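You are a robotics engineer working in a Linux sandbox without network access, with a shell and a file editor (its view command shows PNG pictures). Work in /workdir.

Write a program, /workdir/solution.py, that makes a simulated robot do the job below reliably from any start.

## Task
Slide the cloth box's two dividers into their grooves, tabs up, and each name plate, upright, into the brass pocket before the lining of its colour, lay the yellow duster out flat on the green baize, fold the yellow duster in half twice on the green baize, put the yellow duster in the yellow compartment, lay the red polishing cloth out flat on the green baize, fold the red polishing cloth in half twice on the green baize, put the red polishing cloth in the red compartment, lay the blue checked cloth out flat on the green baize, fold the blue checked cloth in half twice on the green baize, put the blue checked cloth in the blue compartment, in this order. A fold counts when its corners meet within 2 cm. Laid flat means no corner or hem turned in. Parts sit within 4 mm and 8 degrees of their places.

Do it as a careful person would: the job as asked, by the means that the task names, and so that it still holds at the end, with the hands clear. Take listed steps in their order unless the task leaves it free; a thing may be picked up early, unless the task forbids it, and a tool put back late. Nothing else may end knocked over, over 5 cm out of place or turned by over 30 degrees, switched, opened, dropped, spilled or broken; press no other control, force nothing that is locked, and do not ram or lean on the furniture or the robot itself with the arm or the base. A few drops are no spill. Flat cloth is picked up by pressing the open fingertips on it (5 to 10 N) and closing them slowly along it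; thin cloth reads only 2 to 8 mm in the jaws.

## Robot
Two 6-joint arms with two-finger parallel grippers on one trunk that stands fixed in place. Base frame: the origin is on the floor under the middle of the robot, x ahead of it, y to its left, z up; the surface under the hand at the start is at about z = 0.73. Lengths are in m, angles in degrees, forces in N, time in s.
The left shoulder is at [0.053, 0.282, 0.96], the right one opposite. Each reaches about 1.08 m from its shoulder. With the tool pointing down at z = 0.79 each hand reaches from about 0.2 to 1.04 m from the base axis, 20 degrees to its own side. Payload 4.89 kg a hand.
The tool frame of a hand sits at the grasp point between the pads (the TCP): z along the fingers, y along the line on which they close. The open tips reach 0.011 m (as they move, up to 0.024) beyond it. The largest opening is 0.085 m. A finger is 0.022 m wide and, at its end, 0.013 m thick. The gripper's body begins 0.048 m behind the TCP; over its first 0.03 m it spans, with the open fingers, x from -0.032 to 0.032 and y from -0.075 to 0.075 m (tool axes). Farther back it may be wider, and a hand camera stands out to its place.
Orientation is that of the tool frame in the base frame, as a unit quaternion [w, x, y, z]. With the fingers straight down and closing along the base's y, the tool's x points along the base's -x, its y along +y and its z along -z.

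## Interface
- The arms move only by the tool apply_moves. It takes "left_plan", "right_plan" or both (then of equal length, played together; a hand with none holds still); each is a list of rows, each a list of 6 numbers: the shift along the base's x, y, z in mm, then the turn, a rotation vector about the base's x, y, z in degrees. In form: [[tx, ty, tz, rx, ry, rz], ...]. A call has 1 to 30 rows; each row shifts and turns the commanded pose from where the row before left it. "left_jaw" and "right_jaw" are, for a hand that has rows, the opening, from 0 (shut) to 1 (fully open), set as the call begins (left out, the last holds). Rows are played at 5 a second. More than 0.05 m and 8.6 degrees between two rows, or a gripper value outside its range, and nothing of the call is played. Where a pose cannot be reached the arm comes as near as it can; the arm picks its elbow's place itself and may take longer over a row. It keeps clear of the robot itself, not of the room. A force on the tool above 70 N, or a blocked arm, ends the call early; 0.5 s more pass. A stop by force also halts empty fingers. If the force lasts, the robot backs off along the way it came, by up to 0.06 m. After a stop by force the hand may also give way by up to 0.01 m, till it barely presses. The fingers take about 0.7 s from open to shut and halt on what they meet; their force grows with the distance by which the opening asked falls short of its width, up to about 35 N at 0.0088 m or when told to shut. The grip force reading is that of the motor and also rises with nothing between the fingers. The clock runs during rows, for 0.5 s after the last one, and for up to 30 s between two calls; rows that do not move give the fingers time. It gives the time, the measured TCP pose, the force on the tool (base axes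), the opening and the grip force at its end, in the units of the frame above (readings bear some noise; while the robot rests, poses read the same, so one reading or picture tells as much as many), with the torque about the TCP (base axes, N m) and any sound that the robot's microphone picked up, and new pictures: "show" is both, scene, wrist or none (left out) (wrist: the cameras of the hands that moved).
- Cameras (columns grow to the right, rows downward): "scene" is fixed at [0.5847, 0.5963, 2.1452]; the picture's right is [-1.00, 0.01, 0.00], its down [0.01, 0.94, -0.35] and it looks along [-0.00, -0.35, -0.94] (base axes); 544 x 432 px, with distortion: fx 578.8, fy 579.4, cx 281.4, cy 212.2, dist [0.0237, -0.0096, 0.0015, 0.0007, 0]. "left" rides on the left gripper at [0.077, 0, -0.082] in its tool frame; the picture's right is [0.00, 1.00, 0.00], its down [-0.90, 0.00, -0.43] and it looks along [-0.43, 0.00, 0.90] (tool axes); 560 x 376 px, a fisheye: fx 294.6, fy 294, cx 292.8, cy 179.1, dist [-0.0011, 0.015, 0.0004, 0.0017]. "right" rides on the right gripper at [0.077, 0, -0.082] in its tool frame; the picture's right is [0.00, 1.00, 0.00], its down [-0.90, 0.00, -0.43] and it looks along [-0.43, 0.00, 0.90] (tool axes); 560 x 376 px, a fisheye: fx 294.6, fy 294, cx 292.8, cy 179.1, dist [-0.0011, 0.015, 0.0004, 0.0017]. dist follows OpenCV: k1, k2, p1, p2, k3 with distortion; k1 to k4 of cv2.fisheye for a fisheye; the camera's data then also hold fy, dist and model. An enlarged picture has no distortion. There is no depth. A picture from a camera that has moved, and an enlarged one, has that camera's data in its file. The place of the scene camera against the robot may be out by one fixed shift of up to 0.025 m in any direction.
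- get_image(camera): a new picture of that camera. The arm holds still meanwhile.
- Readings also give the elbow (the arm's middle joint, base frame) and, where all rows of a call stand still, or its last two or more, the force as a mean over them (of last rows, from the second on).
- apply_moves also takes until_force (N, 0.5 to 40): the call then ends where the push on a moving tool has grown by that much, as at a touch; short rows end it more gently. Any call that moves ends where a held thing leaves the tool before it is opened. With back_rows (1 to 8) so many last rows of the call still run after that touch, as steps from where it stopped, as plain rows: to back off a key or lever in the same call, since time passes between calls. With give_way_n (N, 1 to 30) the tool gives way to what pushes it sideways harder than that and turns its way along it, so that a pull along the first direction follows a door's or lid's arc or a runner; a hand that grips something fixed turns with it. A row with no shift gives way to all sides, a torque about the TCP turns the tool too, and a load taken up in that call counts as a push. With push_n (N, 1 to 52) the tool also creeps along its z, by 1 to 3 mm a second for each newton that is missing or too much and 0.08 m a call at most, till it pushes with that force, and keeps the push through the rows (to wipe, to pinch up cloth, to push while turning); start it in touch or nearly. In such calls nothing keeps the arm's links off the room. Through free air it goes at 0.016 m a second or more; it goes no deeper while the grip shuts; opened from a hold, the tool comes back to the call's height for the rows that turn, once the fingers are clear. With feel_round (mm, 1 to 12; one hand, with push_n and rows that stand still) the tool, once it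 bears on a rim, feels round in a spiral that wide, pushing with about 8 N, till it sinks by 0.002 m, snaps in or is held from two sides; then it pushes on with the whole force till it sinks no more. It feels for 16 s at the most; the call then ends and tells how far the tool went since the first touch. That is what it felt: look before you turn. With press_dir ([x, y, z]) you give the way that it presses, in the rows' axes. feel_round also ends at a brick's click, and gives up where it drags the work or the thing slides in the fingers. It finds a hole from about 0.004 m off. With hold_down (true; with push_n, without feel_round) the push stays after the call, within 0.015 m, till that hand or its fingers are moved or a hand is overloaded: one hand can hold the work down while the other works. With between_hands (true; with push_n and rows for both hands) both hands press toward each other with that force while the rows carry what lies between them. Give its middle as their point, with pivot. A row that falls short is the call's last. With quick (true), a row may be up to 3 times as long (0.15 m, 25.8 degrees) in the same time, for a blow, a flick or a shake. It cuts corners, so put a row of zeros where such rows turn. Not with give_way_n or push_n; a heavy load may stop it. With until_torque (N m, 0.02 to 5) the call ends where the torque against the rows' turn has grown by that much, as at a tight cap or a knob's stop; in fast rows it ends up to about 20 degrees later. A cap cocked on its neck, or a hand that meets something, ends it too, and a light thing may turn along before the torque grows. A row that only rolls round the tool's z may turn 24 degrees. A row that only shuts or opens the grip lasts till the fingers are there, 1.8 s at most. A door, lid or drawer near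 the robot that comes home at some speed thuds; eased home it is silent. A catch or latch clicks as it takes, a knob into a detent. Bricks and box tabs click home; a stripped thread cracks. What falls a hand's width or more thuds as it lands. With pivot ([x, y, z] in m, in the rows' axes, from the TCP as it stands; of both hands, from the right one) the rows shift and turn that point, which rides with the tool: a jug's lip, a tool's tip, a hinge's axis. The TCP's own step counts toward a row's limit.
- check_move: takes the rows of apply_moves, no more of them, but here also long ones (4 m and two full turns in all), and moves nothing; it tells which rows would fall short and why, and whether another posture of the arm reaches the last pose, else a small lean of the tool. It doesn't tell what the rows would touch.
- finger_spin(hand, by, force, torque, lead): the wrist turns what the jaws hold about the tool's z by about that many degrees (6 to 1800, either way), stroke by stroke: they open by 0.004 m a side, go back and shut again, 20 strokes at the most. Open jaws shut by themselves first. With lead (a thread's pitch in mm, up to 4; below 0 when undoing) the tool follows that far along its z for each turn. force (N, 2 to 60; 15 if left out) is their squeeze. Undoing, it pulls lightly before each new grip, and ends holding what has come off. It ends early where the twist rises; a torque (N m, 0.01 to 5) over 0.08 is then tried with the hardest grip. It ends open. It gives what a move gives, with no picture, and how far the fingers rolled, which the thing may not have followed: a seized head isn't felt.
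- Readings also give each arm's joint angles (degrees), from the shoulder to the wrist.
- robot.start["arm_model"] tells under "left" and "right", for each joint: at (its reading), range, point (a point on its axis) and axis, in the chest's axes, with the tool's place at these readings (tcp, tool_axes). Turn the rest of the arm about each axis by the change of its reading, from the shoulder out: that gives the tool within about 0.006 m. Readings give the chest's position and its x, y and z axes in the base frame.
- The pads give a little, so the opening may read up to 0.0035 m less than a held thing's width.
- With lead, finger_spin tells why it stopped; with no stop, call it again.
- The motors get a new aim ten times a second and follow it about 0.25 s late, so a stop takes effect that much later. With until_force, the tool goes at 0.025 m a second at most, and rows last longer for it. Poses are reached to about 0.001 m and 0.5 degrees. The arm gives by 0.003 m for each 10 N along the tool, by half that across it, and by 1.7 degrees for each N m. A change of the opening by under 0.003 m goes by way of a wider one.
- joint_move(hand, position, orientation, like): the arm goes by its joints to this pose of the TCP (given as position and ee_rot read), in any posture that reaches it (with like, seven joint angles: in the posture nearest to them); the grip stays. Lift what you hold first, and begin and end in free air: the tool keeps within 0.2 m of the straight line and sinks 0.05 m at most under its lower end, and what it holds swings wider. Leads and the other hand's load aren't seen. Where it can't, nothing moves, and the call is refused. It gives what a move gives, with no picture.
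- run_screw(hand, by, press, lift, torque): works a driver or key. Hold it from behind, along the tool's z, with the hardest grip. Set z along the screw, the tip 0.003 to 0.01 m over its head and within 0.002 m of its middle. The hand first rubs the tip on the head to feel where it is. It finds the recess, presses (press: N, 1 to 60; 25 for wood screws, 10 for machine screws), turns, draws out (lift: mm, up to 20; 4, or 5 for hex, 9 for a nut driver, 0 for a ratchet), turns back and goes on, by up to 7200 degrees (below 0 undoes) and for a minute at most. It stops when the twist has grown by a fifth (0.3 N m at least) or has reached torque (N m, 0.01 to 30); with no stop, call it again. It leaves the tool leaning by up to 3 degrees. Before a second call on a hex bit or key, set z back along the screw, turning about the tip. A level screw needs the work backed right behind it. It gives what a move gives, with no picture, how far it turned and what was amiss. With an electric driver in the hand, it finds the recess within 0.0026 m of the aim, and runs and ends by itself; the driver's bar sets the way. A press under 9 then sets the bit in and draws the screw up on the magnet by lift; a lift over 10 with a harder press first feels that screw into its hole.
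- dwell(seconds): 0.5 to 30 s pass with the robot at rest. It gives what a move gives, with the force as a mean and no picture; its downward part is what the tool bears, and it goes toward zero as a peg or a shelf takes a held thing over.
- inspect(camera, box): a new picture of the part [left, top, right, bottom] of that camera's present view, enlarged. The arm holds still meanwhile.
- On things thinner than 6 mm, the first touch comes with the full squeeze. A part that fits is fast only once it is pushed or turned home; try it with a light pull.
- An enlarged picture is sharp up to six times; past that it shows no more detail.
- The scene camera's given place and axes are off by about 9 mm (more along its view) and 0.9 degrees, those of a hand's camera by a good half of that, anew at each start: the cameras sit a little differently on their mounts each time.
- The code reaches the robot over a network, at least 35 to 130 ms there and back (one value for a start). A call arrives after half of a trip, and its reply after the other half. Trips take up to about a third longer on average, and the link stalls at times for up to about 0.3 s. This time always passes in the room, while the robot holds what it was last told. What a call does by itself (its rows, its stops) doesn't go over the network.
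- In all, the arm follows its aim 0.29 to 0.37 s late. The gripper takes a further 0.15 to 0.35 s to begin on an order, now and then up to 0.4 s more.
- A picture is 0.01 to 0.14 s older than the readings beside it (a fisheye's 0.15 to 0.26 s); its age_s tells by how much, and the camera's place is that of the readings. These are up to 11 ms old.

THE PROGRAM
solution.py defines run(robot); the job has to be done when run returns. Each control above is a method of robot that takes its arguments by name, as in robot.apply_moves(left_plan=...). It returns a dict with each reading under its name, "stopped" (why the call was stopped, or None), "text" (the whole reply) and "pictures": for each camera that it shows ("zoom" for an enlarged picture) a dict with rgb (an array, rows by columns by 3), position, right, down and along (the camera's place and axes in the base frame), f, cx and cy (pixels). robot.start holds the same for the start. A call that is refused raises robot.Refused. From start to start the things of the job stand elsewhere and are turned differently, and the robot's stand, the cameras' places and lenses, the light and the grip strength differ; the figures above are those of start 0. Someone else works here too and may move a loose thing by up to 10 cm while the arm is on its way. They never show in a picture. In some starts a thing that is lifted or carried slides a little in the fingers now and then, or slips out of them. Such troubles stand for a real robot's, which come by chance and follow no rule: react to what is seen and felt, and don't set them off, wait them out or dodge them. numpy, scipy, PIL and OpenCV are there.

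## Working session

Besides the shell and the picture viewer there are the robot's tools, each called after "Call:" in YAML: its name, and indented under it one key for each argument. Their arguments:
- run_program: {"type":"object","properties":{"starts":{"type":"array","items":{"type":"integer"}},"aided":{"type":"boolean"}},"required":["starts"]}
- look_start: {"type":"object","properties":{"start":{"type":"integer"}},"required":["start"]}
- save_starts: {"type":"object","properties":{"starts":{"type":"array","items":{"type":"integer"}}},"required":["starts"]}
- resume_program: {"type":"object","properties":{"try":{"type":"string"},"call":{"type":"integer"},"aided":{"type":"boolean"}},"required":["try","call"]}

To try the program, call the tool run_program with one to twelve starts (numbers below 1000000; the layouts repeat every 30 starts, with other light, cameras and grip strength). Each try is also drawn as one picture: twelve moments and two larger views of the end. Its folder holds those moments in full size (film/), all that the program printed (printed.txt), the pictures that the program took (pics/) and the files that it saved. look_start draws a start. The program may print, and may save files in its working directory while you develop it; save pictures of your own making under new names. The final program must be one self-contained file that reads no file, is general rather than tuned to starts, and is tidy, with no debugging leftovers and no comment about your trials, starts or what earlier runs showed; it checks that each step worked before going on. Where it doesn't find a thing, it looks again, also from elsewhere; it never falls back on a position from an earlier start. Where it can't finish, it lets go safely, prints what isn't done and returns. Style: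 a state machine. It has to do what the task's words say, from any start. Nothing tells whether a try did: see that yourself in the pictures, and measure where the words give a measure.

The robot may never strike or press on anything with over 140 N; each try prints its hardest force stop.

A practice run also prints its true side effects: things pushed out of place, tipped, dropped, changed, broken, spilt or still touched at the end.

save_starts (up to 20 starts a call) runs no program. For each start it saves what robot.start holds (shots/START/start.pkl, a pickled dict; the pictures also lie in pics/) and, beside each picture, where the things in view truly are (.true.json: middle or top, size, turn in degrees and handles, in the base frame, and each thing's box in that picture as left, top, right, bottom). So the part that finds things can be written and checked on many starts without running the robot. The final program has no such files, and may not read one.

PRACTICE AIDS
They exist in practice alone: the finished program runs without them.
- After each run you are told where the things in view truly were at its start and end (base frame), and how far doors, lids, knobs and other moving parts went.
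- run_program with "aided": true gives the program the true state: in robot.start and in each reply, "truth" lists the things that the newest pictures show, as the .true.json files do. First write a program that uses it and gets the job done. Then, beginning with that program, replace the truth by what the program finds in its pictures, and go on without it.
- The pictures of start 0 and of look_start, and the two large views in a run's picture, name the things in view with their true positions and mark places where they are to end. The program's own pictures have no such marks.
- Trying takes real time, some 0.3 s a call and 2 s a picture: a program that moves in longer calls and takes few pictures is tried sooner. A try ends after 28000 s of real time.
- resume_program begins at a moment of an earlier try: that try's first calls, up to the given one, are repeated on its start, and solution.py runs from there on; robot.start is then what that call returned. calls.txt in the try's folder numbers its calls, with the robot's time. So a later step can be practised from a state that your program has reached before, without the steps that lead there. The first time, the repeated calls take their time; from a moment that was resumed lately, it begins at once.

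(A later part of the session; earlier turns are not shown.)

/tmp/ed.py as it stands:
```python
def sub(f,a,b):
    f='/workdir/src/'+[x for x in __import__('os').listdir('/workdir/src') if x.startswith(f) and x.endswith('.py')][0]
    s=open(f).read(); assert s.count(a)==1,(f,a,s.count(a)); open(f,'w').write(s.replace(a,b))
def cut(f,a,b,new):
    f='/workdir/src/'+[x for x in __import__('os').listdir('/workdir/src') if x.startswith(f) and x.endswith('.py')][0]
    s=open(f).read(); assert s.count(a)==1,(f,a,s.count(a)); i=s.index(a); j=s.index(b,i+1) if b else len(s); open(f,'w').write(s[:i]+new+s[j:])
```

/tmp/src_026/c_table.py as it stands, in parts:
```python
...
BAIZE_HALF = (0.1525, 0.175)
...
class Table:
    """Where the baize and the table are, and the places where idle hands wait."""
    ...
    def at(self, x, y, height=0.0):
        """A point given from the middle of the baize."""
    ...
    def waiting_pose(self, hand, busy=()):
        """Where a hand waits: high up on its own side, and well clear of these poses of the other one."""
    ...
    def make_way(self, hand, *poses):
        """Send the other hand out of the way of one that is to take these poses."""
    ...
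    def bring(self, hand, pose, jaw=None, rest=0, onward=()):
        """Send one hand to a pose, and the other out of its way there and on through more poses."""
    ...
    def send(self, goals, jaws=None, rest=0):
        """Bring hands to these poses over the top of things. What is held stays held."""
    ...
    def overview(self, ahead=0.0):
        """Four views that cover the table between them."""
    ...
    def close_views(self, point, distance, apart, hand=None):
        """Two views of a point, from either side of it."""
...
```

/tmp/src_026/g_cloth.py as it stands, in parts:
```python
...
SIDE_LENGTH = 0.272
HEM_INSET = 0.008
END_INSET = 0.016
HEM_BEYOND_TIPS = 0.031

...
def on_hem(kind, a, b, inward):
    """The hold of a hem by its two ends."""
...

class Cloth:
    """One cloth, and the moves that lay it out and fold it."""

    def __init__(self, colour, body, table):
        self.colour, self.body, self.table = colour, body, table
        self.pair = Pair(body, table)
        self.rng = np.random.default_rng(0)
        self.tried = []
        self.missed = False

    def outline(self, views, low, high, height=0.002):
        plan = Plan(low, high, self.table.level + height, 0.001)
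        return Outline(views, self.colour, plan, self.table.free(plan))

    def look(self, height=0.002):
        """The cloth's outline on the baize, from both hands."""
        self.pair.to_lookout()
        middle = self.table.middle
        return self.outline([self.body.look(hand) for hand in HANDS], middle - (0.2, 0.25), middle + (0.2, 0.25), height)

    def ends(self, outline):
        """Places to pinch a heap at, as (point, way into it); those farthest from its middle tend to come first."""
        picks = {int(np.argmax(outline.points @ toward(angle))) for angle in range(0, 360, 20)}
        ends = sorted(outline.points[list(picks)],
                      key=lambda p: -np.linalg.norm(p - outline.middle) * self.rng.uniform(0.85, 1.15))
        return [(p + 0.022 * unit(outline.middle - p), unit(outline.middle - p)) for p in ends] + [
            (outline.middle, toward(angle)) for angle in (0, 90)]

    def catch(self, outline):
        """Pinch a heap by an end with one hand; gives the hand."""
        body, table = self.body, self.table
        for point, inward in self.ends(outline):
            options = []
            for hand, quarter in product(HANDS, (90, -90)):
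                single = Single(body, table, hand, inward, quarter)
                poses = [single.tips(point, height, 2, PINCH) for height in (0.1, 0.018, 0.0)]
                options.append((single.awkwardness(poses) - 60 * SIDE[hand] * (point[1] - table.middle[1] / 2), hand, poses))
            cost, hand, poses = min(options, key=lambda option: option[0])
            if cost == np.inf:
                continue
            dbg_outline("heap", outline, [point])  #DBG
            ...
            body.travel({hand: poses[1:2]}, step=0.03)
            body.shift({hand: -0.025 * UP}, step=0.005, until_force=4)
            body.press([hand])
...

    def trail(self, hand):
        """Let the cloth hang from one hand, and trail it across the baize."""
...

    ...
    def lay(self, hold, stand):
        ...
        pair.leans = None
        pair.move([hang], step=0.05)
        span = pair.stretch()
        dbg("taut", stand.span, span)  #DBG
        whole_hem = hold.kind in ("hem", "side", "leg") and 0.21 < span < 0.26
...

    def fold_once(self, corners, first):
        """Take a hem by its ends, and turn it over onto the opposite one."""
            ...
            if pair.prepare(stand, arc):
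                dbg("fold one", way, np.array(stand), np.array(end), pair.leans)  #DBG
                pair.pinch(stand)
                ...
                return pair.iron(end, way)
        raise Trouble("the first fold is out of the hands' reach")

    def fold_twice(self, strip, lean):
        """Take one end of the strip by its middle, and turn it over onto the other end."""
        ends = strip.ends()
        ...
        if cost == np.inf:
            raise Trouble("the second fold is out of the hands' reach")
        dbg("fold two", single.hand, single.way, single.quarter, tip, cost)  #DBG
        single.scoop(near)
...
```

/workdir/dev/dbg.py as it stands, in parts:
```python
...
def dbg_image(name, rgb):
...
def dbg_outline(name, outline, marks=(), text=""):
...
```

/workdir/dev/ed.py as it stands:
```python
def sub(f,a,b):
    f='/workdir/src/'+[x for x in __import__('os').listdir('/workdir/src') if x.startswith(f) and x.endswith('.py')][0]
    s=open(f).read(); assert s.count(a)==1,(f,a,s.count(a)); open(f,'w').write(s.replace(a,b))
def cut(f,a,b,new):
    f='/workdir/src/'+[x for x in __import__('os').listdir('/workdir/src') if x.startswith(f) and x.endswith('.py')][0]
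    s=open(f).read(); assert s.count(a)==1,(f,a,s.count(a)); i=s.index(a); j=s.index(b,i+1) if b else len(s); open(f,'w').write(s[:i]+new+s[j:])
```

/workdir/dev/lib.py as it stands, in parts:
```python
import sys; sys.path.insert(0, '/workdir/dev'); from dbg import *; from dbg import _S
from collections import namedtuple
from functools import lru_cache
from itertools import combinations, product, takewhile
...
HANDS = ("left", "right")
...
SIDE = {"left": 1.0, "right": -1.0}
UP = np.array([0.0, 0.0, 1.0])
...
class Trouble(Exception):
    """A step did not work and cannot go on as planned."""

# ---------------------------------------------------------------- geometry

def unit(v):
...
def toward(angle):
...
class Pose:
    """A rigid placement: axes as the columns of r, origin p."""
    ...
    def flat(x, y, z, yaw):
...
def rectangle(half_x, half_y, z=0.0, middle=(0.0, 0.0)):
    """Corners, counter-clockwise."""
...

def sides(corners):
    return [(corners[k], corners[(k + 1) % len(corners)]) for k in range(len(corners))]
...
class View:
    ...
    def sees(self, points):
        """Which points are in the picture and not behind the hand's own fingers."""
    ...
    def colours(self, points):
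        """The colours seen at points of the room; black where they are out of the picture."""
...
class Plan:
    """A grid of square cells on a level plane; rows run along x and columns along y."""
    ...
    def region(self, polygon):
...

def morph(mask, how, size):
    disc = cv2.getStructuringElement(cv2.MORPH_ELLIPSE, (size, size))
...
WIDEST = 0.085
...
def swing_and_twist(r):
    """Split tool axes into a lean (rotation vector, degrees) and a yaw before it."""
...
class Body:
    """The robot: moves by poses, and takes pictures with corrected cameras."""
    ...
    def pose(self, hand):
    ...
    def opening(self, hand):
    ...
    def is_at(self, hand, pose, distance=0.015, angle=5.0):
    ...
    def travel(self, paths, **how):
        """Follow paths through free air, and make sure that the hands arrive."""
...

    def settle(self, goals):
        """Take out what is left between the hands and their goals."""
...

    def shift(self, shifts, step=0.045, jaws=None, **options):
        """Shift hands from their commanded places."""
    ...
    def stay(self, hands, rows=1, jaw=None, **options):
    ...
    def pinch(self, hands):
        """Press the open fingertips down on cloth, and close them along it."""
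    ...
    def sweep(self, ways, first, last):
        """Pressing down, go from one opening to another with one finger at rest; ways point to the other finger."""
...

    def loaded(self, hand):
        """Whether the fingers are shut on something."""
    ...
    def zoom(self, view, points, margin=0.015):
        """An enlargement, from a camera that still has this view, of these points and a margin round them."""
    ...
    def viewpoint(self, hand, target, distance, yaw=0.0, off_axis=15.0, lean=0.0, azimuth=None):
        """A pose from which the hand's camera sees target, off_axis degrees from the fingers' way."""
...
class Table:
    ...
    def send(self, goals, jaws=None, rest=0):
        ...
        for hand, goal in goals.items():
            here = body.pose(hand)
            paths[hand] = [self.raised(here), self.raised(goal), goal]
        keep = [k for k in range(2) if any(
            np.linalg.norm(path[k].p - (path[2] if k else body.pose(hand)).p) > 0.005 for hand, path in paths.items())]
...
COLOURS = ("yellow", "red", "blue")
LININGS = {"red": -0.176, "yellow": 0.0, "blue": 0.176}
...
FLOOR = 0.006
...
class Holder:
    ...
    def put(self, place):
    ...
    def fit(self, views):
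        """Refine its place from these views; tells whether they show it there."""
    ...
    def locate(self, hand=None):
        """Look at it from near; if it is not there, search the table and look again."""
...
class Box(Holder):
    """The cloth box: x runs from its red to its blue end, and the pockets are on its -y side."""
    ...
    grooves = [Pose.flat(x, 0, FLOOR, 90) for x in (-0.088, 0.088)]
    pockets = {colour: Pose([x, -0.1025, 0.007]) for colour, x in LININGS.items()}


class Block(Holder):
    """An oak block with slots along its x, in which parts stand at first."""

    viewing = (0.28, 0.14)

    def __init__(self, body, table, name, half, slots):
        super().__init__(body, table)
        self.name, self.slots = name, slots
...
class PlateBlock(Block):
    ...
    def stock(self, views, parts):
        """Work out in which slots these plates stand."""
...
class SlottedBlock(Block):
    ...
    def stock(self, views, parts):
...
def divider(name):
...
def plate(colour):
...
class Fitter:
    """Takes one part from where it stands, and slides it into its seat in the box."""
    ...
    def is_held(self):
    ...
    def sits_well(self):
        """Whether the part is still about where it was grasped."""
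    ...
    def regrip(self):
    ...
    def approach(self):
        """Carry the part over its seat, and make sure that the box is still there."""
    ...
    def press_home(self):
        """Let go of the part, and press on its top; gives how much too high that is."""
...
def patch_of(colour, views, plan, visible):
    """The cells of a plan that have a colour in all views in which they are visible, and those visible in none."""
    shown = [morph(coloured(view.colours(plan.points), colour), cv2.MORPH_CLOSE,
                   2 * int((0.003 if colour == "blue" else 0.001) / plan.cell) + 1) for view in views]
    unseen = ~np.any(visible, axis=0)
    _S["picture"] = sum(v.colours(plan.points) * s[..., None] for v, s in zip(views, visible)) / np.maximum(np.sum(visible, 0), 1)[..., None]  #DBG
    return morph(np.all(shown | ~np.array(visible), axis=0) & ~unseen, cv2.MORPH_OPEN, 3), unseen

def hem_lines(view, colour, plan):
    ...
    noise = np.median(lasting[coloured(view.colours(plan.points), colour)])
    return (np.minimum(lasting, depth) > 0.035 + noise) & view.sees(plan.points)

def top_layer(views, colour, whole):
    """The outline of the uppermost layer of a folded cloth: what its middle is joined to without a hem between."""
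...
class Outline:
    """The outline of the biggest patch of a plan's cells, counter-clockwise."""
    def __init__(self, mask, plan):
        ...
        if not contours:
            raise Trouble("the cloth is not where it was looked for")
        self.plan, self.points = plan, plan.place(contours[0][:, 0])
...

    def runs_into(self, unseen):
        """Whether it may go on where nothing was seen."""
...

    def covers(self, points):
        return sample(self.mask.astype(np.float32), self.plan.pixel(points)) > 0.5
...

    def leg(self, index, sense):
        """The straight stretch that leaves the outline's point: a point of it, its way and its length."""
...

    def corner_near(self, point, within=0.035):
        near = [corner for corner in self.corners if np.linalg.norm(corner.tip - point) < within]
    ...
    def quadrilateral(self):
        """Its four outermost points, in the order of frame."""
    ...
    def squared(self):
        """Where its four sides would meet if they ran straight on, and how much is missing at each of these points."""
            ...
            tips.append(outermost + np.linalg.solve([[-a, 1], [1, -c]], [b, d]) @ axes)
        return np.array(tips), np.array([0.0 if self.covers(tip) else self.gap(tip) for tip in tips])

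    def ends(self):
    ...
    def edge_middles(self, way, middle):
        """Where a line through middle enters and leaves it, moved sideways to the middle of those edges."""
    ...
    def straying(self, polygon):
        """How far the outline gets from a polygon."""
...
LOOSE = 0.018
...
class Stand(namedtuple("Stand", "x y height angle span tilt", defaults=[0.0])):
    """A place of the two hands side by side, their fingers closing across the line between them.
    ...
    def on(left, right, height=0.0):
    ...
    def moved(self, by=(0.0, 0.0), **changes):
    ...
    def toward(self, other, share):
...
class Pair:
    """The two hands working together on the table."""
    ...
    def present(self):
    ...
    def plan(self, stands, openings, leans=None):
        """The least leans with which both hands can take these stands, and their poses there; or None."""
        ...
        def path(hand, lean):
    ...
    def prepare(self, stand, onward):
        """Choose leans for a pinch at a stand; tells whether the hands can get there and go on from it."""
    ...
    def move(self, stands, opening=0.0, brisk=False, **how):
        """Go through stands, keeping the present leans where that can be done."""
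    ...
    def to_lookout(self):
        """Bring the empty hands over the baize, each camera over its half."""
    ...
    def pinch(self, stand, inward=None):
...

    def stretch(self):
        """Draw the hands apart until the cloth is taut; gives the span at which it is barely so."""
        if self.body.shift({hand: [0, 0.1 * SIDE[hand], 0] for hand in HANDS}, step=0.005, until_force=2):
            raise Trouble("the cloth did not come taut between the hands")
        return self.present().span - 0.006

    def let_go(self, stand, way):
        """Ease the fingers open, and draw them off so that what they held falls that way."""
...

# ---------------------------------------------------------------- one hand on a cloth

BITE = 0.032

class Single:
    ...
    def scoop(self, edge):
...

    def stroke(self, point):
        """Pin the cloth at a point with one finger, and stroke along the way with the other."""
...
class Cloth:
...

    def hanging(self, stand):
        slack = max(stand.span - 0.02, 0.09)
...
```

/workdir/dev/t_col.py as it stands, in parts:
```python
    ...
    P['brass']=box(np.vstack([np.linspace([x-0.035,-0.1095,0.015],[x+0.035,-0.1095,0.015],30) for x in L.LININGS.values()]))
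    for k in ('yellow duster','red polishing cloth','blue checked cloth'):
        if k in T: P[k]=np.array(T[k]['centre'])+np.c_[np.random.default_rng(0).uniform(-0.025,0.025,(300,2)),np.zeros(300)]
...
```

View /workdir/v/a.png

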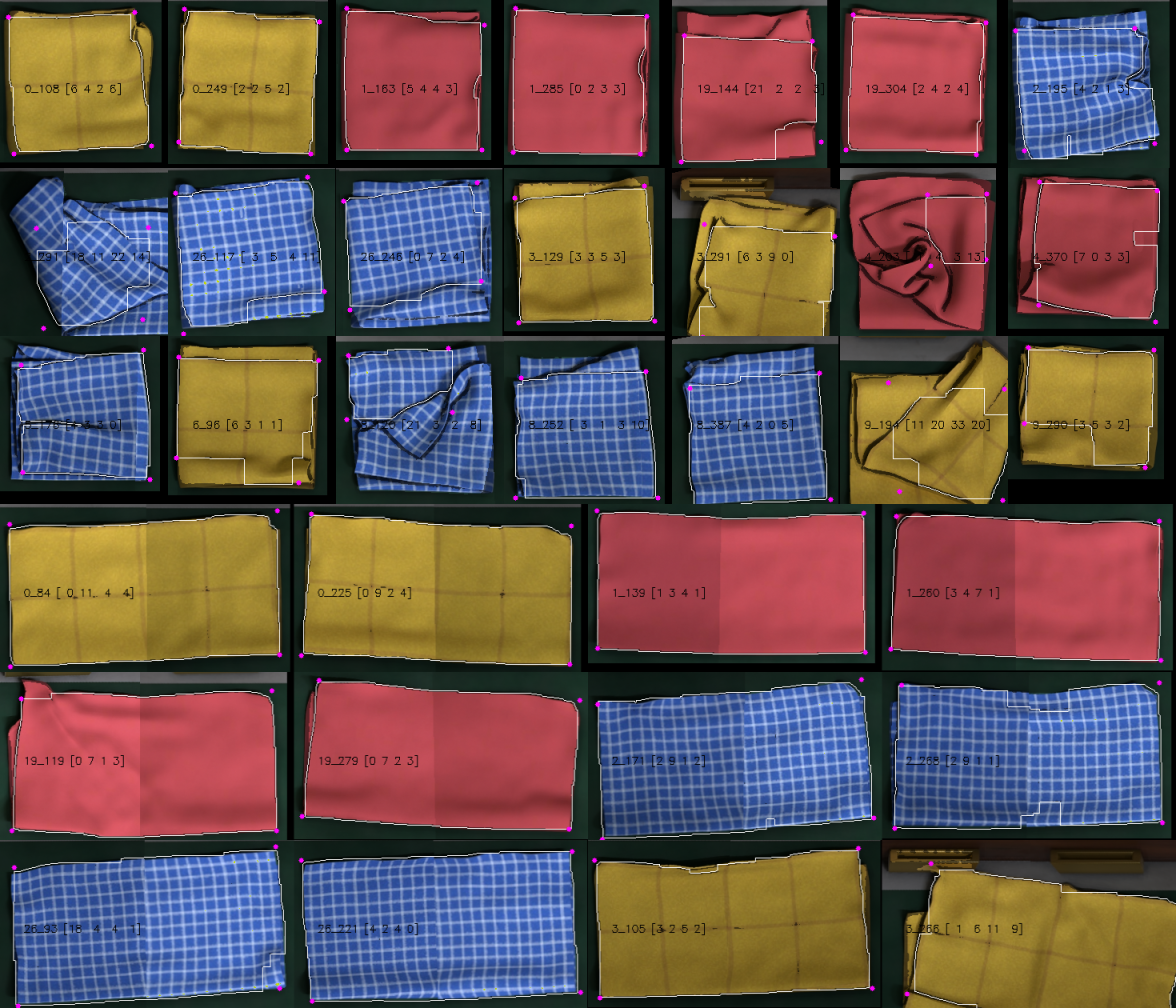

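```bash
cd /workdir; cat > /tmp/p2.py <<'EOF'
import sys; sys.path.insert(0,'/workdir/dev')
from ed import *
sub('a_','from functools import','from enum import Enum, auto\nfrom functools import')
sub('a_','''def morph(mask''','''def without_specks(mask, least):
    _, labels, stats, _ = cv2.connectedComponentsWithStats(mask.astype(np.uint8))
    return (labels > 0) & (stats[labels, cv2.CC_STAT_AREA] >= least)


def morph(mask''')
sub('a_','''def sides(corners):''','''def scatter(points):
    """The greatest distance between two of these points."""
    return max(np.linalg.norm(a - b) for a, b in combinations(points, 2))


def sides(corners):''')
cut('b_','    def settle(self','    def shift(self','')
sub('b_','''    def loaded(self''','''    def drag(self, shifts):
        """Press the shut fingertips on cloth, slide it along by these shifts, and lift them off."""
        self.press(list(shifts))
        self.shift({hand: at(shift, 0) for hand, shift in shifts.items()}, step=0.005, push_n=5)
        self.shift({hand: 0.04 * UP for hand in shifts})

    def loaded(self''')
s=open('/workdir/src/c_table.py').read()+'''
    def visible(self, view, plan):
        """The cells of a plan that a view shows, with no obstacle on or before them."""
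        mask, eye, level = view.sees(plan.points), view.pose.p, plan.points[0, 0, 2]
        for blocks in self.body.obstacles.values():
            for place, half in blocks:
                corners = place(np.array(list(product(*zip(-half - 0.003, half + 0.003)))))
                if half[2] > 0.005:
                    shadow = eye + (corners - eye) * (level - eye[2]) / (corners[:, 2:] - eye[2])
                    mask &= ~plan.region(cv2.convexHull(shadow[:, :2].astype(np.float32))[:, 0])
        return mask
'''
open('/workdir/src/c_table.py','w').write(s)
sub('d_','''    pockets = {colour: Pose([x, -0.1025, 0.007]) for colour, x in LININGS.items()}
''','''    pockets = {colour: Pose([x, -0.1025, 0.007]) for colour, x in LININGS.items()}

    def compartment(self, colour):
        return self.place * Pose([LININGS[colour], 0, FLOOR])

    def lining(self, colour, plan):
        """The cells of a plan that lie on a compartment's floor but not on the label there."""
        floor, label = (plan.region(self.compartment(colour)(rectangle(*half))) for half in ((0.09, 0.09), (0.048, 0.052)))
        return floor & ~label
''')
sub('e_','''have a colour in all views in which they are visible, and those visible in none."""''','''have a colour in all views in which they are visible."""''')
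sub('e_','''    unseen = ~np.any(visible, axis=0)
''','')
sub('e_','''axis=0) & ~unseen, cv2.MORPH_OPEN, 3), unseen''','''axis=0) & np.any(visible, axis=0), cv2.MORPH_OPEN, 3)''')
sub('e_','return (np.minimum(lasting, depth) > 0.035 + noise) & view.sees(plan.points)','return without_specks((np.minimum(lasting, depth) > 0.035 + noise) & view.sees(plan.points), 16)')
cut('e_','    def runs_into','    def covers','''    def cut_off(self, views):
        """Whether it may go on beyond what the views or the plan take in."""
        unseen = ~np.any([view.sees(self.plan.points) for view in views], axis=0)
        unseen[[0, -1]] = unseen[:, [0, -1]] = True
        return np.sum(morph(unseen, cv2.MORPH_DILATE, 5) & self.mask) * self.plan.cell > 0.05

''')
sub('e_','''    def leg(self''','''    def within(self, point):
        """The point itself if it is covered, else the nearest one that is."""
        return point if self.covers(point) else self.points[np.argmin(np.linalg.norm(self.points - point, axis=1))]

    def leg(self''')
sub('e_','''np.array([0.0 if self.covers(tip) else self.gap(tip) for tip in tips])
''','''np.array([np.linalg.norm(tip - self.within(tip)) for tip in tips])

    def own_corners(self):
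        """Where the cloth's corners lie if what is missing at each is turned in."""
        tips, missing = self.squared()
        return np.array([tip + unit(self.middle - tip) * max(gap, 2 * gap - 0.005) for tip, gap in zip(tips, missing)])
''')
cut('f_','    def stretch(self','    def let_go(self, stand','''    def stretch(self):
        """Draw the hands apart until the cloth is taut; gives their span."""
        if self.body.shift({hand: [0, 0.1 * SIDE[hand], 0] for hand in HANDS}, step=0.005, until_force=2):
            raise Trouble("the cloth did not come taut between the hands")
        return self.present().span

''')
sub('f_','''

# ---------------------------------------------------------------- one hand''','''
    def drag(self, points, shifts):
        """Slide the uppermost cloth at two points, the left and the right one, by these shifts."""
        start, end = Stand.on(*points), Stand.on(*points + shifts)
        planned = self.plan([start, end], [0, 0])
        if not planned:
            raise Trouble("the cloth's corners are out of the hands' reach")
        self.move([start.moved(height=0.09)], brisk=True, jaws={hand: 0 for hand in HANDS}, rest=1)
        self.leans = planned[0]
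        self.move([start.moved(height=0.02), start.moved(height=0.002)], step=0.025)
        self.body.drag(dict(zip(HANDS, shifts)))


# ---------------------------------------------------------------- one hand''')
cut('f_','    def stroke(self',None,'''    def touch(self, point, opening=0.0):
        """Bear down with one fingertip at a point, and the other one that far on along the way."""
        body, hand = self.body, self.hand
        above, *down = (self.tips(point + self.way * opening / 2, height, 0, opening) for height in (0.035, 0.015, 0.002))
        if not (above and all(down)):
            raise Trouble("the hand cannot come down on that part of the cloth")
        if body.is_at(hand, above, 0.08, 25):
            body.travel({hand: [above]}, jaws={hand: opening}, rest=1)
        else:
            self.table.bring(hand, above, opening, rest=1)
        body.travel({hand: down}, step=0.02)
        body.press([hand])

    def stroke(self, point, *openings):
        """Pin the cloth at a point with one finger, and stroke along the way with the other, from opening to opening."""
        self.touch(point, openings[0])
        for first, last in zip(openings, openings[1:]):
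            self.body.sweep({self.hand: self.way}, first, last)
        self.body.shift({self.hand: 0.04 * UP})


def handiest(body, table, point, way, opening=0.0):
    """The hand, and its turn, that works most easily at a point with its fingers closing along a way."""
    def cost(single):
        poses = [single.tips(point + way * opening * share, height, 0, opening)
                 for share, height in ((0.5, 0.1), (0.5, 0.002), (0, 0.002))]
        return single.awkwardness(poses) - 60 * SIDE[single.hand] * (point[1] - table.middle[1] / 2)

    return min((Single(body, table, hand, way, quarter) for hand, quarter in product(HANDS, (90, -90))), key=cost)
''')

sub('g_','HEM_BEYOND_TIPS = 0.031','''HEM_BEYOND_TIPS = 0.038
# Corners nearer together than NEAT are left alone; those nearer than MET count as met.
NEAT = 0.009
MET = 0.017
# The fingertips' way as they lift a folded cloth (into it, up) and as they lay it down (from the compartment's middle, up).
LIFTING = ((0.02, 0.05), (0.07, 0.13), (0.08, 0.22))
LAYING = ((-0.072, 0.22), (-0.072, 0.125), (-0.035, 0.098), (0.015, 0.045), (0.036, 0.016))''')
cut('g_','class Cloth:','    def ends(self','''class Cloth:
    """One cloth, and the moves that lay it out."""

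    def __init__(self, name, colour, body, table, box):
        self.name, self.colour, self.body, self.table, self.box = name, colour, body, table, box
        self.pair = Pair(body, table)
        self.rng = np.random.default_rng(0)
        self.middle = None
        self.tried = []
        self.missed = False

    def outline(self, views, plan):
        allowed = ~self.box.lining(self.colour, plan)
        return Outline(patch_of(self.colour, views, plan, [self.table.visible(view, plan) & allowed for view in views]), plan)

    def spot(self, views):
        """Search the table for it in these views."""
        low, high = self.table.bounds
        try:
            outline = self.outline(views, Plan(low - 0.03, high + 0.03, self.table.level + 0.01, 0.003))
            self.middle = outline.middle if outline.area > 0.0015 else None
        except Trouble:
            self.middle = None

    def find(self):
        """Its outline from near; if it is not where it was last seen, search the table and look again."""
        for ahead in (0.0, 0.15, -0.06, None):
            if self.middle is not None:
                views = self.table.close_views(at(self.middle, self.table.level), 0.35, 0.14)
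                with suppress(Trouble):
                    outline = self.outline(views, Plan(self.middle - 0.22, self.middle + 0.22, self.table.level + 0.008, 0.001))
                    if outline.area > (0.004 if ahead == 0 else 0.0012):
                        return outline
            if ahead is not None:
                self.spot(self.table.overview(ahead))
        raise Trouble(f"the {self.name} was not found")

    def look(self, height=0.002):
        """Its outline on the baize, and the views of both hands that show it."""
        middle = self.table.middle
        self.pair.to_lookout()
        views = [self.body.look(hand) for hand in HANDS]
        if not self.box.fit(views):
            self.box.locate()
            self.pair.to_lookout()
        outline = self.outline(views, Plan(middle - (0.22, 0.27), middle + (0.22, 0.27), self.table.level + height, 0.001))
        self.middle = outline.middle
        if outline.area < 0.004 or outline.cut_off(views):
            raise Trouble(f"the {self.name} is not on the baize")
        return outline, views

    def is_open(self, outline):
        """Whether it lies on the baize at its full size, but perhaps for a small corner."""
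        tips, missing = outline.squared()
        dbg("open?", round(outline.area, 4), np.array([np.linalg.norm(a - b) for a, b in sides(tips)]), missing, round(outline.straying(tips), 4), (np.abs(tips - self.table.middle) - BAIZE_HALF).max(0))  #DBG
        return (outline.area > 0.0702 and min(np.linalg.norm(a - b) for a, b in sides(tips)) > SIDE_LENGTH - 0.011
                and outline.straying(tips) < max(0.011, missing.max()) and missing.max() < 0.024
                and np.all(np.abs(tips - self.table.middle) < np.array(BAIZE_HALF) + 0.01))

    def smooth(self, tip, missing):
        """Unroll a corner that is turned in: draw it inward, and stroke it out again."""
        way = unit(np.sign(tip - self.middle))
        pin = tip - way * min(2 * missing + 0.05, 0.085)
        self.tried.append("corner")
        handiest(self.body, self.table, pin, way, 0.08).stroke(pin, 0.032, 0.008, min(2 * missing + 0.045, 0.08))

''')
sub('a_','from enum import','from contextlib import suppress\nfrom enum import')
sub('g_','for height in (0.1, 0.018, 0.0)]','for height in (0.1, 0.025, 0.01)]')
sub('g_','body.shift({hand: -0.025 * UP}, step=0.005, until_force=4)','body.shift({hand: -0.032 * UP}, step=0.005, until_force=4)')
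sub('g_','''        pair.move([hang], step=0.05)
        span = pair.stretch()
''','''        pair.move([hang], step=0.05, rest=2)
        span = max(pair.stretch(), stand.span) - 0.006
''')
cut('g_','    def fold_once(self',None,'')
s=open('/workdir/src/g_cloth.py').read().rstrip('\n')+'\n'; open('/workdir/src/g_cloth.py','w').write(s)
EOF
python3 /tmp/p2.py
cat > src/h_fold.py <<'EOF'
# ---------------------------------------------------------------- folding and stowing

class Folder:
    """Folds a cloth that lies flat, keeping track of its four corners, and puts it in the box."""

    def __init__(self, cloth, flat):
        self.cloth, self.body, self.table, self.pair = cloth, cloth.body, cloth.table, cloth.pair
        near_right, far_right, far_left, near_left = flat.squared()[0]
        self.lower = np.array([far_left, far_right])
        self.upper = np.array([near_left, near_right])
        self.whole = flat
        self.way = self.end = None

    def examine(self):
        """Look at the folded cloth; gives its top layer."""
        self.whole, views = self.cloth.look(0.004)
        frame = [at(point, self.table.level) for point in self.whole.frame()]
        return top_layer([self.body.zoom(view, frame) for view in views], self.cloth.colour, self.whole)

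    def fold_once(self):
        """Take the near hem by its ends, and turn it over onto the far one."""
        pair = self.pair
        hold = on_hem("hem", *self.upper, self.lower[0] - self.upper[0])
        goal = on_hem("hem", *self.lower, -hold.inward)
        stand, way = Stand.on(hold.a, hold.b), -goal.inward
        end = Stand.on(goal.a, goal.b).moved(-way * (HEM_BEYOND_TIPS - HEM_INSET), height=0.01, span=stand.span)
        arc = [stand.toward(end, share).moved(height=height)
               for share, height in ((0.25, 0.04), (0.5, 0.085), (0.73, 0.07), (0.93, 0.025))] + [end]
        if not pair.prepare(stand, arc):
            raise Trouble("the first fold is out of the hands' reach")
        dbg("fold one", way, np.array(stand), np.array(end), pair.leans)  #DBG
        pair.pinch(stand, hold.inward)
        pair.move(arc, step=0.025, rest=1)
        pair.let_go(end, way)
        pair.iron(end, way)

    def first_gap(self):
        """How far apart the corners are that the first fold should bring together."""
        top = self.examine()
        self.upper = top.own_corners()[[2, 1]]
        self.lower = np.array([self.whole.within(corner) for corner in self.lower])
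        gap = max(scatter(corners) for corners in zip(self.upper, self.lower, self.whole.quadrilateral()[[2, 1]]))
        width, length = self.whole.size()
        dbg("GAP1", round(gap, 4), (self.upper - self.lower).ravel(), top.squared()[1][[2, 1]], round(width, 4), round(length, 4))  #DBG
        dbg_outline("strip", top, [*self.upper, *self.lower], f"{gap * 1000:.0f}")  #DBG
        return gap if abs(width - SIDE_LENGTH / 2) < 0.022 and abs(length - SIDE_LENGTH) < 0.025 else np.inf

    def match_first(self):
        """Slide the upper corners onto the lower ones."""
        points = self.upper + [-0.024, 0] + [[0, -0.022], [0, 0.022]]
        self.pair.drag(points, self.lower - self.upper - [0.002, 0])

    def fold_twice(self):
        """Take one end of the strip by its middle, and turn it over onto the other end."""
        ends = sorted(self.whole.ends(), key=lambda point: -point[1])
        options = []
        for index, hand, quarter in product((0, 1), HANDS, (90, -90)):
            near, far = ends[1 - index], ends[index]
            single = Single(self.body, self.table, hand, unit(far - near), quarter)
            start, end = near + single.way * BITE, far - single.way * BITE
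            arc = [single.tips(start + share * (end - start), height) for share, height in (
                (0.07, 0.03), (0.26, 0.07), (0.5, 0.085), (0.79, 0.06), (0.96, 0.02), (1, 0.006))]
            cost = single.awkwardness(single.over_edge(near) + arc) - 3 * SIDE[hand] * single.way[1]
            options.append((cost, single, index, near, end, arc))
        cost, single, self.end, near, end, arc = min(options, key=lambda option: option[0])
        if cost == np.inf:
            raise Trouble("the second fold is out of the hands' reach")
        dbg("fold two", single.hand, single.way, single.quarter, cost)  #DBG
        self.way = single.way
        single.scoop(near)
        dbg("grip two", self.body.opening(single.hand))  #DBG
        self.body.travel({single.hand: arc}, step=0.025, rest=1)
        single.let_go(single.way)
        single.stroke(end - 0.018 * single.way, 0, 0.048)

    def four_corners(self, top):
        """The corners of the twice folded cloth, from its top layer down."""
        uppermost = top.own_corners()[2 - self.end]
        under = (self.upper - self.lower)[1 - self.end]
        return np.array([uppermost, *(self.whole.within(corner) for corner in (
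            uppermost + under - 2 * (under @ self.way) * self.way, self.upper[self.end], self.lower[self.end]))])

    def second_gap(self):
        """How far apart the four corners are, and the top layer's corner with the shift that would mend that."""
        top = self.examine()
        corners = self.four_corners(top)
        gap = scatter([*corners, self.whole.quadrilateral()[2 - self.end]])
        size = np.array(self.whole.size())
        dbg("GAP2", round(gap, 4), (corners[:3] - corners[3]).ravel(), top.squared()[1][2 - self.end], size)  #DBG
        dbg_outline("packet", top, corners, f"{gap * 1000:.0f}")  #DBG
        self.mending = corners[0], corners[2:].mean(axis=0) - corners[:2].mean(axis=0)
        return gap if np.all(np.abs(size - SIDE_LENGTH / 2) < 0.025) else np.inf

    def match_second(self):
        """Slide the upper half onto the lower one."""
        corner, shift = self.mending
        point = corner + unit(self.whole.middle - corner) * 0.04
        single = handiest(self.body, self.table, point, self.way)
        single.touch(point)
        self.body.drag({single.hand: shift})

    def carrying(self, hinge):
        """The hand that takes the folded cloth by its last fold, and its ways up and down into the compartment."""
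        place = self.cloth.box.compartment(self.cloth.colour)
        way = place.r[:2, 1] * np.sign(place.r[0, 1])
        options = []
        for hand, quarter, flip in product(HANDS, (90, -90), (-1, 1)):
            taker = Single(self.body, self.table, hand, self.way, quarter)
            layer = Single(self.body, self.table, hand, way, flip * quarter)
            up = [taker.tips(hinge + self.way * (BITE + far), height) for far, height in LIFTING]
            for lean in range(0, 49, 8):
                down = [layer.tips(place.p[:2] + way * far, height, lean, LOOSE) for far, height in LAYING]
                if all(down):
                    cost = taker.awkwardness(taker.over_edge(hinge) + up + down) + lean + 3 * flip
                    options.append((cost, taker, way, up, down))
                    break
        cost, *best = min(options, key=lambda option: option[0], default=[np.inf])
        if cost == np.inf:
            raise Trouble(f"no hand can take the {self.cloth.name} to its compartment")
        dbg("carry", best[0].hand, best[0].quarter, cost, swing_and_twist(best[3][-1].r))  #DBG
        return best

    def stow(self):
        """Let the folded cloth hang from its last fold, and lay it down in its compartment; gives the hand."""
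        body = self.body
        hinge = self.whole.edge_middles(self.way, self.whole.frame().mean(axis=0))[0]
        taker, way, up, down = self.carrying(hinge)
        hand = taker.hand
        self.table.make_way(hand, *down)
        taker.scoop(hinge)
        dbg("grip three", body.opening(hand))  #DBG
        body.travel({hand: up}, step=0.03)
        dbg("grip four", body.opening(hand))  #DBG
        body.travel({hand: down[:1]}, step=0.035, rest=2)
        if not self.cloth.box.stands_still(hand):
            raise Trouble("the cloth box has been moved")
        body.travel({hand: down[1:]}, step=0.02)
        body.stay([hand], 1, jaw=LOOSE)
        body.shift({hand: at(way * 0.012, 0.025)}, step=0.012)
        body.shift({hand: 0.08 * UP})
        return hand

    def lies_well(self, hand):
        """Whether the cloth lies folded in its compartment."""
        body, place = self.body, self.cloth.box.compartment(self.cloth.colour)
        self.table.bring(hand, body.viewpoint(hand, place.p, 0.26, 0, 8), WIDEST, rest=2)
        view = body.look(hand)
        self.cloth.box.fit([view])
        view = body.zoom(view, place(rectangle(0.09, 0.09, 0.02)), 0.03)
        dbg("STOWED", self.cloth.colour, place.p, place.yaw)  #DBG
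        dbg_image("stowed", view.colours(Plan(place.p[:2] - 0.12, place.p[:2] + 0.12, place.p[2] + 0.008, 0.0008).points)[::-1, ::-1])  #DBG
        return True
EOF
cat > src/z_job.py <<'EOF'
# ---------------------------------------------------------------- the job

CLOTHS = {"yellow": "yellow duster", "red": "red polishing cloth", "blue": "blue checked cloth"}
MOST_SETBACKS = 14
MOST_LAYS = 45


class State(Enum):
    SURVEY = auto()
    NEXT = auto()
    TAKE = auto()
    GAUGE = auto()
    INSERT = auto()
    PRESS = auto()
    FETCH = auto()
    SPREAD = auto()
    FOLD_ONCE = auto()
    FOLD_TWICE = auto()
    STOW = auto()
    RECOVER = auto()
    GIVE_UP = auto()
    LEAVE = auto()
    DONE = auto()


class Job:
    """The state machine: each state has a method of its name, which gives the next state."""

    def __init__(self, robot):
        self.body = body = Body(robot)
        self.table = table = Table(body)
        self.box = Box(body, table)
        slotted_block, plate_block = SlottedBlock(body, table), PlateBlock(body, table)
        dividers = [divider("first divider"), divider("second divider")]
        plates = [plate(colour) for colour in COLOURS]
        self.holders = [self.box, slotted_block, plate_block]
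        self.blocks = {**dict.fromkeys(dividers, slotted_block), **dict.fromkeys(plates, plate_block)}
        self.cloths = [Cloth(name, colour, body, table, self.box) for colour, name in CLOTHS.items()]
        self.to_do = dividers + plates + self.cloths
        self.fitter = self.folder = None
        self.setbacks = 0

    @property
    def thing(self):
        return self.to_do[0]

    def run(self):
        state = State.SURVEY
        while state is not State.DONE:
            dbg("STATE", state.name, self.to_do and self.thing.name)  #DBG
            try:
                state = getattr(self, state.name.lower())()
            except (Trouble, self.body.robot.Refused) as trouble:
                state = self.after_trouble(state, trouble)

    def after_trouble(self, state, trouble):
        print(f"{state.name}: {trouble}")
        dbg("TROUBLE", state.name, trouble)  #DBG
        self.setbacks += 1
        if state in (State.GIVE_UP, State.LEAVE):
            return State.LEAVE if state is State.GIVE_UP else State.DONE
        return State.RECOVER if self.setbacks <= MOST_SETBACKS else State.GIVE_UP

    def finished(self):
        self.to_do.pop(0)
        self.setbacks = 0
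        return State.NEXT

    def survey(self):
        self.table.survey()
        views = self.table.overview()
        for holder in self.holders:
            holder.spot(views)
        self.box.locate()
        for cloth in self.cloths:
            cloth.spot(views)
        return State.NEXT

    def next(self):
        self.fitter = self.folder = None
        if not self.to_do:
            return State.LEAVE
        return State.TAKE if isinstance(self.thing, Part) else State.FETCH

    def free_seats(self):
        if self.thing.colour in self.box.pockets:
            return [self.box.pockets[self.thing.colour]]
        return [groove for groove in self.box.grooves
                if all(np.linalg.norm(groove.p - seat.p) > 0.01 for seat in self.box.parts.values())]

    def take(self):
        block = self.blocks[self.thing]
        block.stock(block.locate(), [part for part in self.to_do if self.blocks.get(part) is block])
        if self.thing not in block.parts:
            raise Trouble(f"the {self.thing.name} is not in the {block.name}")
        self.fitter = Fitter(self.body, self.table, self.box, self.thing)
        self.fitter.take(block, self.free_seats())
        return State.GAUGE if self.fitter.grasp.width > self.thing.thickness else State.INSERT

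    def gauge(self):
        self.fitter.gauge()
        if not self.fitter.sits_well():
            self.fitter.regrip()
            self.fitter.gauge()
        return State.INSERT

    def insert(self):
        self.fitter.approach()
        if not self.fitter.insert():
            raise Trouble(f"the {self.thing.name} did not go in")
        return State.PRESS

    def press(self):
        height = self.fitter.press_home()
        self.box.parts[self.thing] = self.fitter.grasp.seat
        self.box.put(self.box.place)
        dbg("SEATED", self.thing.name, height)  #DBG
        return self.finished()

    def fetch(self):
        cloth = self.thing
        outline = cloth.find()
        if np.any(np.abs(outline.middle - self.table.middle) > 0.09):
            cloth.trail(cloth.catch(outline))
        return State.SPREAD

    def spread(self):
        cloth = self.thing
        outline, _ = cloth.look()
        if cloth.is_open(outline):
            tips, missing = outline.squared()
            if missing.max() < 0.005:
                dbg_outline("flat", outline, tips, "flat")  #DBG
                dbg("FLAT", cloth.tried)  #DBG
                self.folder = Folder(cloth, outline)
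                return State.FOLD_ONCE
            if cloth.tried[-3:] != ["corner"] * 3:
                dbg_outline("ear", outline, tips, "ear")  #DBG
                cloth.smooth(tips[np.argmax(missing)], missing.max())
                return State.SPREAD
        if len(cloth.tried) > MOST_LAYS:
            return State.GIVE_UP
        cloth.spread(outline)
        return State.SPREAD

    def matched(self, measure, mend):
        """Measure a fold, and mend it while that is worth while; tells whether its corners meet."""
        gap = measure()
        for good_enough in (NEAT, MET - 0.003, MET):
            if not good_enough < gap < 0.05:
                break
            mend()
            gap = measure()
        return gap <= MET

    def fold_once(self):
        self.folder.fold_once()
        return State.FOLD_TWICE if self.matched(self.folder.first_gap, self.folder.match_first) else State.SPREAD

    def fold_twice(self):
        self.folder.fold_twice()
        return State.STOW if self.matched(self.folder.second_gap, self.folder.match_second) else State.SPREAD

    def stow(self):
        if not self.folder.lies_well(self.folder.stow()):
            raise Trouble(f"the {self.thing.name} does not lie well in its compartment")
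        return self.finished()

    def recover(self):
        body = self.body
        if not self.box.place:
            return State.SURVEY
        if isinstance(self.thing, Cloth):
            self.thing.put_down()
            near = self.thing.middle is not None and np.all(np.abs(self.thing.middle - self.table.middle) < 0.09)
            self.thing.middle = None if self.setbacks % 4 == 0 else self.thing.middle
            return State.FETCH
        if self.fitter and self.fitter.is_held():
            body.shift({self.fitter.hand: 0.05 * UP}, step=0.01)
            return State.GAUGE
        body.shift({hand: 0.06 * UP for hand in HANDS}, step=0.02)
        return State.TAKE

    def give_up(self):
        print("Not done:", ", ".join(thing.name for thing in self.to_do))
        return State.LEAVE

    def leave(self):
        self.table.send({hand: self.table.waiting_pose(hand) for hand in HANDS}, {hand: WIDEST for hand in HANDS})
        return State.DONE


def run(robot):
    Job(robot).run()
EOF
```

```text
(no output)
```

```bash
cd /workdir; python3 - <<'EOF'
import sys; sys.path.insert(0,'/workdir/dev')
from ed import *
sub('e_','''    def corner_near''','''    def size(self):
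        """The width and the length of its frame."""
        return sorted(np.linalg.norm(a - b) for a, b in sides(self.frame())[:2])

    def corner_near''')
sub('h_','''        if not self.cloth.box.stands_still(hand):
            raise Trouble("the cloth box has been moved")
        body.travel({hand: down[1:]}, step=0.02)
''','''        body.travel({hand: down[1:3]}, step=0.02)
        body.travel({hand: down[3:]}, step=0.01, until_force=10)
''')
sub('h_','''        self.way = self.end = None
''','''        self.way = self.end = self.mending = None
''')
sub('g_','''    def hanging(self''','''    def put_down(self):
        """Free the hands; if one has the cloth up in the air, it lays it on the baize first."""
        body, level = self.body, self.table.level
        holding = [hand for hand in HANDS if body.loaded(hand) and body.pose(hand).p[2] > level + 0.08][:1]
        others = [hand for hand in HANDS if hand not in holding]
        body.stay(others, 1, jaw=0.03)
        body.shift({hand: UP * np.clip(level + 0.3 - body.pose(hand).p[2], 0, 0.08) for hand in others})
        for hand in holding:
            self.trail(hand)

    def hanging(self''')
sub('g_','''        here = body.pose(hand)
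        marks''','''        here = body.pose(hand)
        table.make_way(hand, Pose(table.at(0, -0.18 * side)))
        marks''')
sub('g_','''        self.missed = False

    def outline''','''        self.missed = False
        self.lays = 0

    def outline''')
cut('g_','        if outline.area < 0.004 or','    def is_open','''        if outline.area < 0.004 or outline.cut_off(views):
            raise Astray(f"the {self.name} is not on the baize")
        return outline, views

''')
sub('g_','''        self.lays = 0
''','')
sub('a_','''# ---------------------------------------------------------------- geometry''','''class Astray(Trouble):
    """A thing is not where it was looked for."""


# ---------------------------------------------------------------- geometry''')
sub('e_','raise Trouble("the cloth is not where','raise Astray("the cloth is not where')
sub('g_','''        except Trouble:
            self.middle = None''','''        except Astray:
            self.middle = None''')
sub('g_','suppress(Trouble)','suppress(Astray)')
cut('z_','    def fetch(self','        if cloth.is_open','''    def fetch(self):
        cloth = self.thing
        cloth.trail(cloth.catch(cloth.find()))
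        return State.SPREAD

    def spread(self):
        cloth = self.thing
        outline, _ = cloth.look()
''')
cut('z_','            near = self','        if self.fitter and','''            return State.FETCH if self.astray else State.SPREAD
''')
sub('z_','''        self.setbacks += 1
''','''        self.setbacks += 1
        self.astray = isinstance(trouble, Astray) or state is State.FETCH or state is State.RECOVER and self.astray
''')
sub('z_','''        self.setbacks = 0

    @property''','''        self.setbacks = 0
        self.astray = False

    @property''')
sub('z_','MOST_SETBACKS = 14','MOST_SETBACKS = 25')
EOF
cat dev/fake.py dev/t_cloth.py
```

```text
"""a kinematic stand-in for dry runs: perfect arms, flat painted world"""
import sys; sys.path.insert(0,'/workdir/dev')
import lib as L; from lib import *; from dbg import _S; _S['off']=True
import pickle; from lay import truth
RGB={'yellow':(200,160,40),'red':(170,50,55),'blue':(50,90,170),'green':(45,95,65)}
class Fake:
    class Refused(Exception): pass
    def __init__(s,n):
        s.start=pickle.load(open(f'/workdir/shots/{n}/start.pkl','rb')); s.r=dict(s.start); s.T=truth(n); s.polys=[]; s.t=0; s.calls=0
        s.P={h:Pose(s.r[h+'_position'],pointing()) for h in HANDS}; s.w={h:0.085 for h in HANDS}
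        s.cam={h:s.P[h].inverse()*View(h,s.start['pictures'][h]).given for h in HANDS}; s.trace=[]
    def apply_moves(s,**k):
        stopped=None
        for h in HANDS:
            rows=k.get(h+'_plan',[]); assert len(rows)<=30
            if 'until_force' in k and rows: rows=rows[:2]; stopped='touch'
            for r in rows:
                lim=3 if k.get('quick') else 1; assert np.linalg.norm(r[:3])<=50*lim+1e-6 and np.linalg.norm(r[3:])<=8.6*lim+1e-6,r
                s.P[h]=Pose(s.P[h].p+np.array(r[:3])/1000,turn(r[3:])@s.P[h].r)
            if h+'_jaw' in k: assert rows; s.w[h]=max(k[h+'_jaw']*0.085,0.003)
            x,y,z,w=Rotation.from_matrix(s.P[h].r).as_quat()
            s.r.update({h+'_position':s.P[h].p.tolist(),h+'_ee_rot':[w,x,y,z],h+'_opening':s.w[h],h+'_contact_force':[0,0,7 if 'push_n' in k else 0]})
        s.t+=0.7+0.2*max(len(k.get(h+'_plan',[])) for h in HANDS); s.calls+=1; s.r.update(stopped=stopped,t=s.t,text=''); s.trace.append(dict(s.P)); return dict(s.r)
    def check_move(s,**k): return {'text':'every row is in reach'}
    def get_image(s,camera):
        p=dict(s.start['pictures'][camera]); c=s.P[camera]*s.cam[camera]
        p.update(position=c.p,right=c.r[:,0],down=c.r[:,1],along=c.r[:,2]); v=View(camera,p); im=np.full((376,560,3),190,np.uint8)
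        b=np.array(s.T['green baize']['top'][:2])
        for col,poly in [('green',rectangle(*BAIZE_HALF,0,b))]+s.polys:
            pts=np.vstack([np.linspace(at(a,0.732),at(b,0.732),30) for a,b in sides(poly)]); cv2.fillPoly(im,[np.round(v.project(pts)*16).astype(np.int32)],RGB[col],cv2.LINE_AA,4)
        p['rgb']=im; return {'pictures':{camera:p}}
def make(n):
    R=Fake(n); body=Body(R); table=Table(body); T=R.T; table.middle=np.array(T['green baize']['top'][:2]); table.level=0.73; table.near=table.middle[0]-0.1675; body.wall=table.near+0.53
    c=np.array(T['yellow compartment']['top']); box=Pose.flat(c[0],c[1],table.level,T['cloth box']['yaw'])
    B=lambda P,x,y,hx,hy,h:(P*Pose([x,y,0]),np.array([hx,hy,h]))
    body.obstacles['box']=[B(box,0,0,0.269,0.0955,0.05)]+[B(box,x,-0.1,0.0435,0.0095,0.026) for x in (-0.176,0,0.176)]+[B(box,x,-0.0965,0.035,0.008,0.07) for x in (-0.176,0,0.176)]
    return body,table,T
from fake import *
import time,dbg as D
from multiprocessing import Pool
def one(n):
    body,table,T=make(n); R=body.robot; m=table.middle; out=[]; c=Cloth('red',body,table)
    L.dbg=lambda *a: out.append(' '.join(str(np.round(x,2) if isinstance(x,(float,np.ndarray)) else x) for x in a if not (isinstance(x,np.ndarray) and len(x)>2))) if a[0] in('hold','fold one','fold two') else None
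    L.dbg_outline=lambda *a:None
    def attempt(name,poly,f):
        R.polys=[('red',np.array(poly)+m)]; t=time.time()
        try: f(c.look())
        except Trouble as e: out.append(f'!!{name} {e}')
        if time.time()-t>4: out.append(f'slow {name} {time.time()-t:.1f}')
    sq=lambda x0,x1,y0,y1:[(x0,y0),(x1,y0),(x1,y1),(x0,y1)]
    x=-0.02 if n in(7,16,28) else 0
    attempt('tri',[(0.09,-0.17),(0.09,0.17),(-0.08,0)],c.spread); c.tried=[]
    attempt('pack',sq(-0.135,0,-0.135,0),c.spread); c.tried=[]
    attempt('heap',[(0.03,-0.17),(0.04,0.1),(0,0.16),(-0.06,0.05),(-0.02,-0.17)],c.spread)
    attempt('small',sq(-0.05,0.05,-0.05,0.05),c.spread)
    for f in (1,-1): attempt('f1',sq(-0.135+x,0.135+x,-0.135,0.135),lambda o:c.fold_once(o.quadrilateral(),f))
    for a in (-0.135,0): attempt('f2',sq(a+x,a+0.135+x,-0.135,0.135),lambda o:c.fold_twice(o,-35))
    return f'{n} {np.round(m,2)} '+' | '.join(out)
with Pool(2) as p:
    for l in p.map(one,(3,7,11,16,19,26,28,0)): print(l.replace('fold ','').replace('  ',' '))
```

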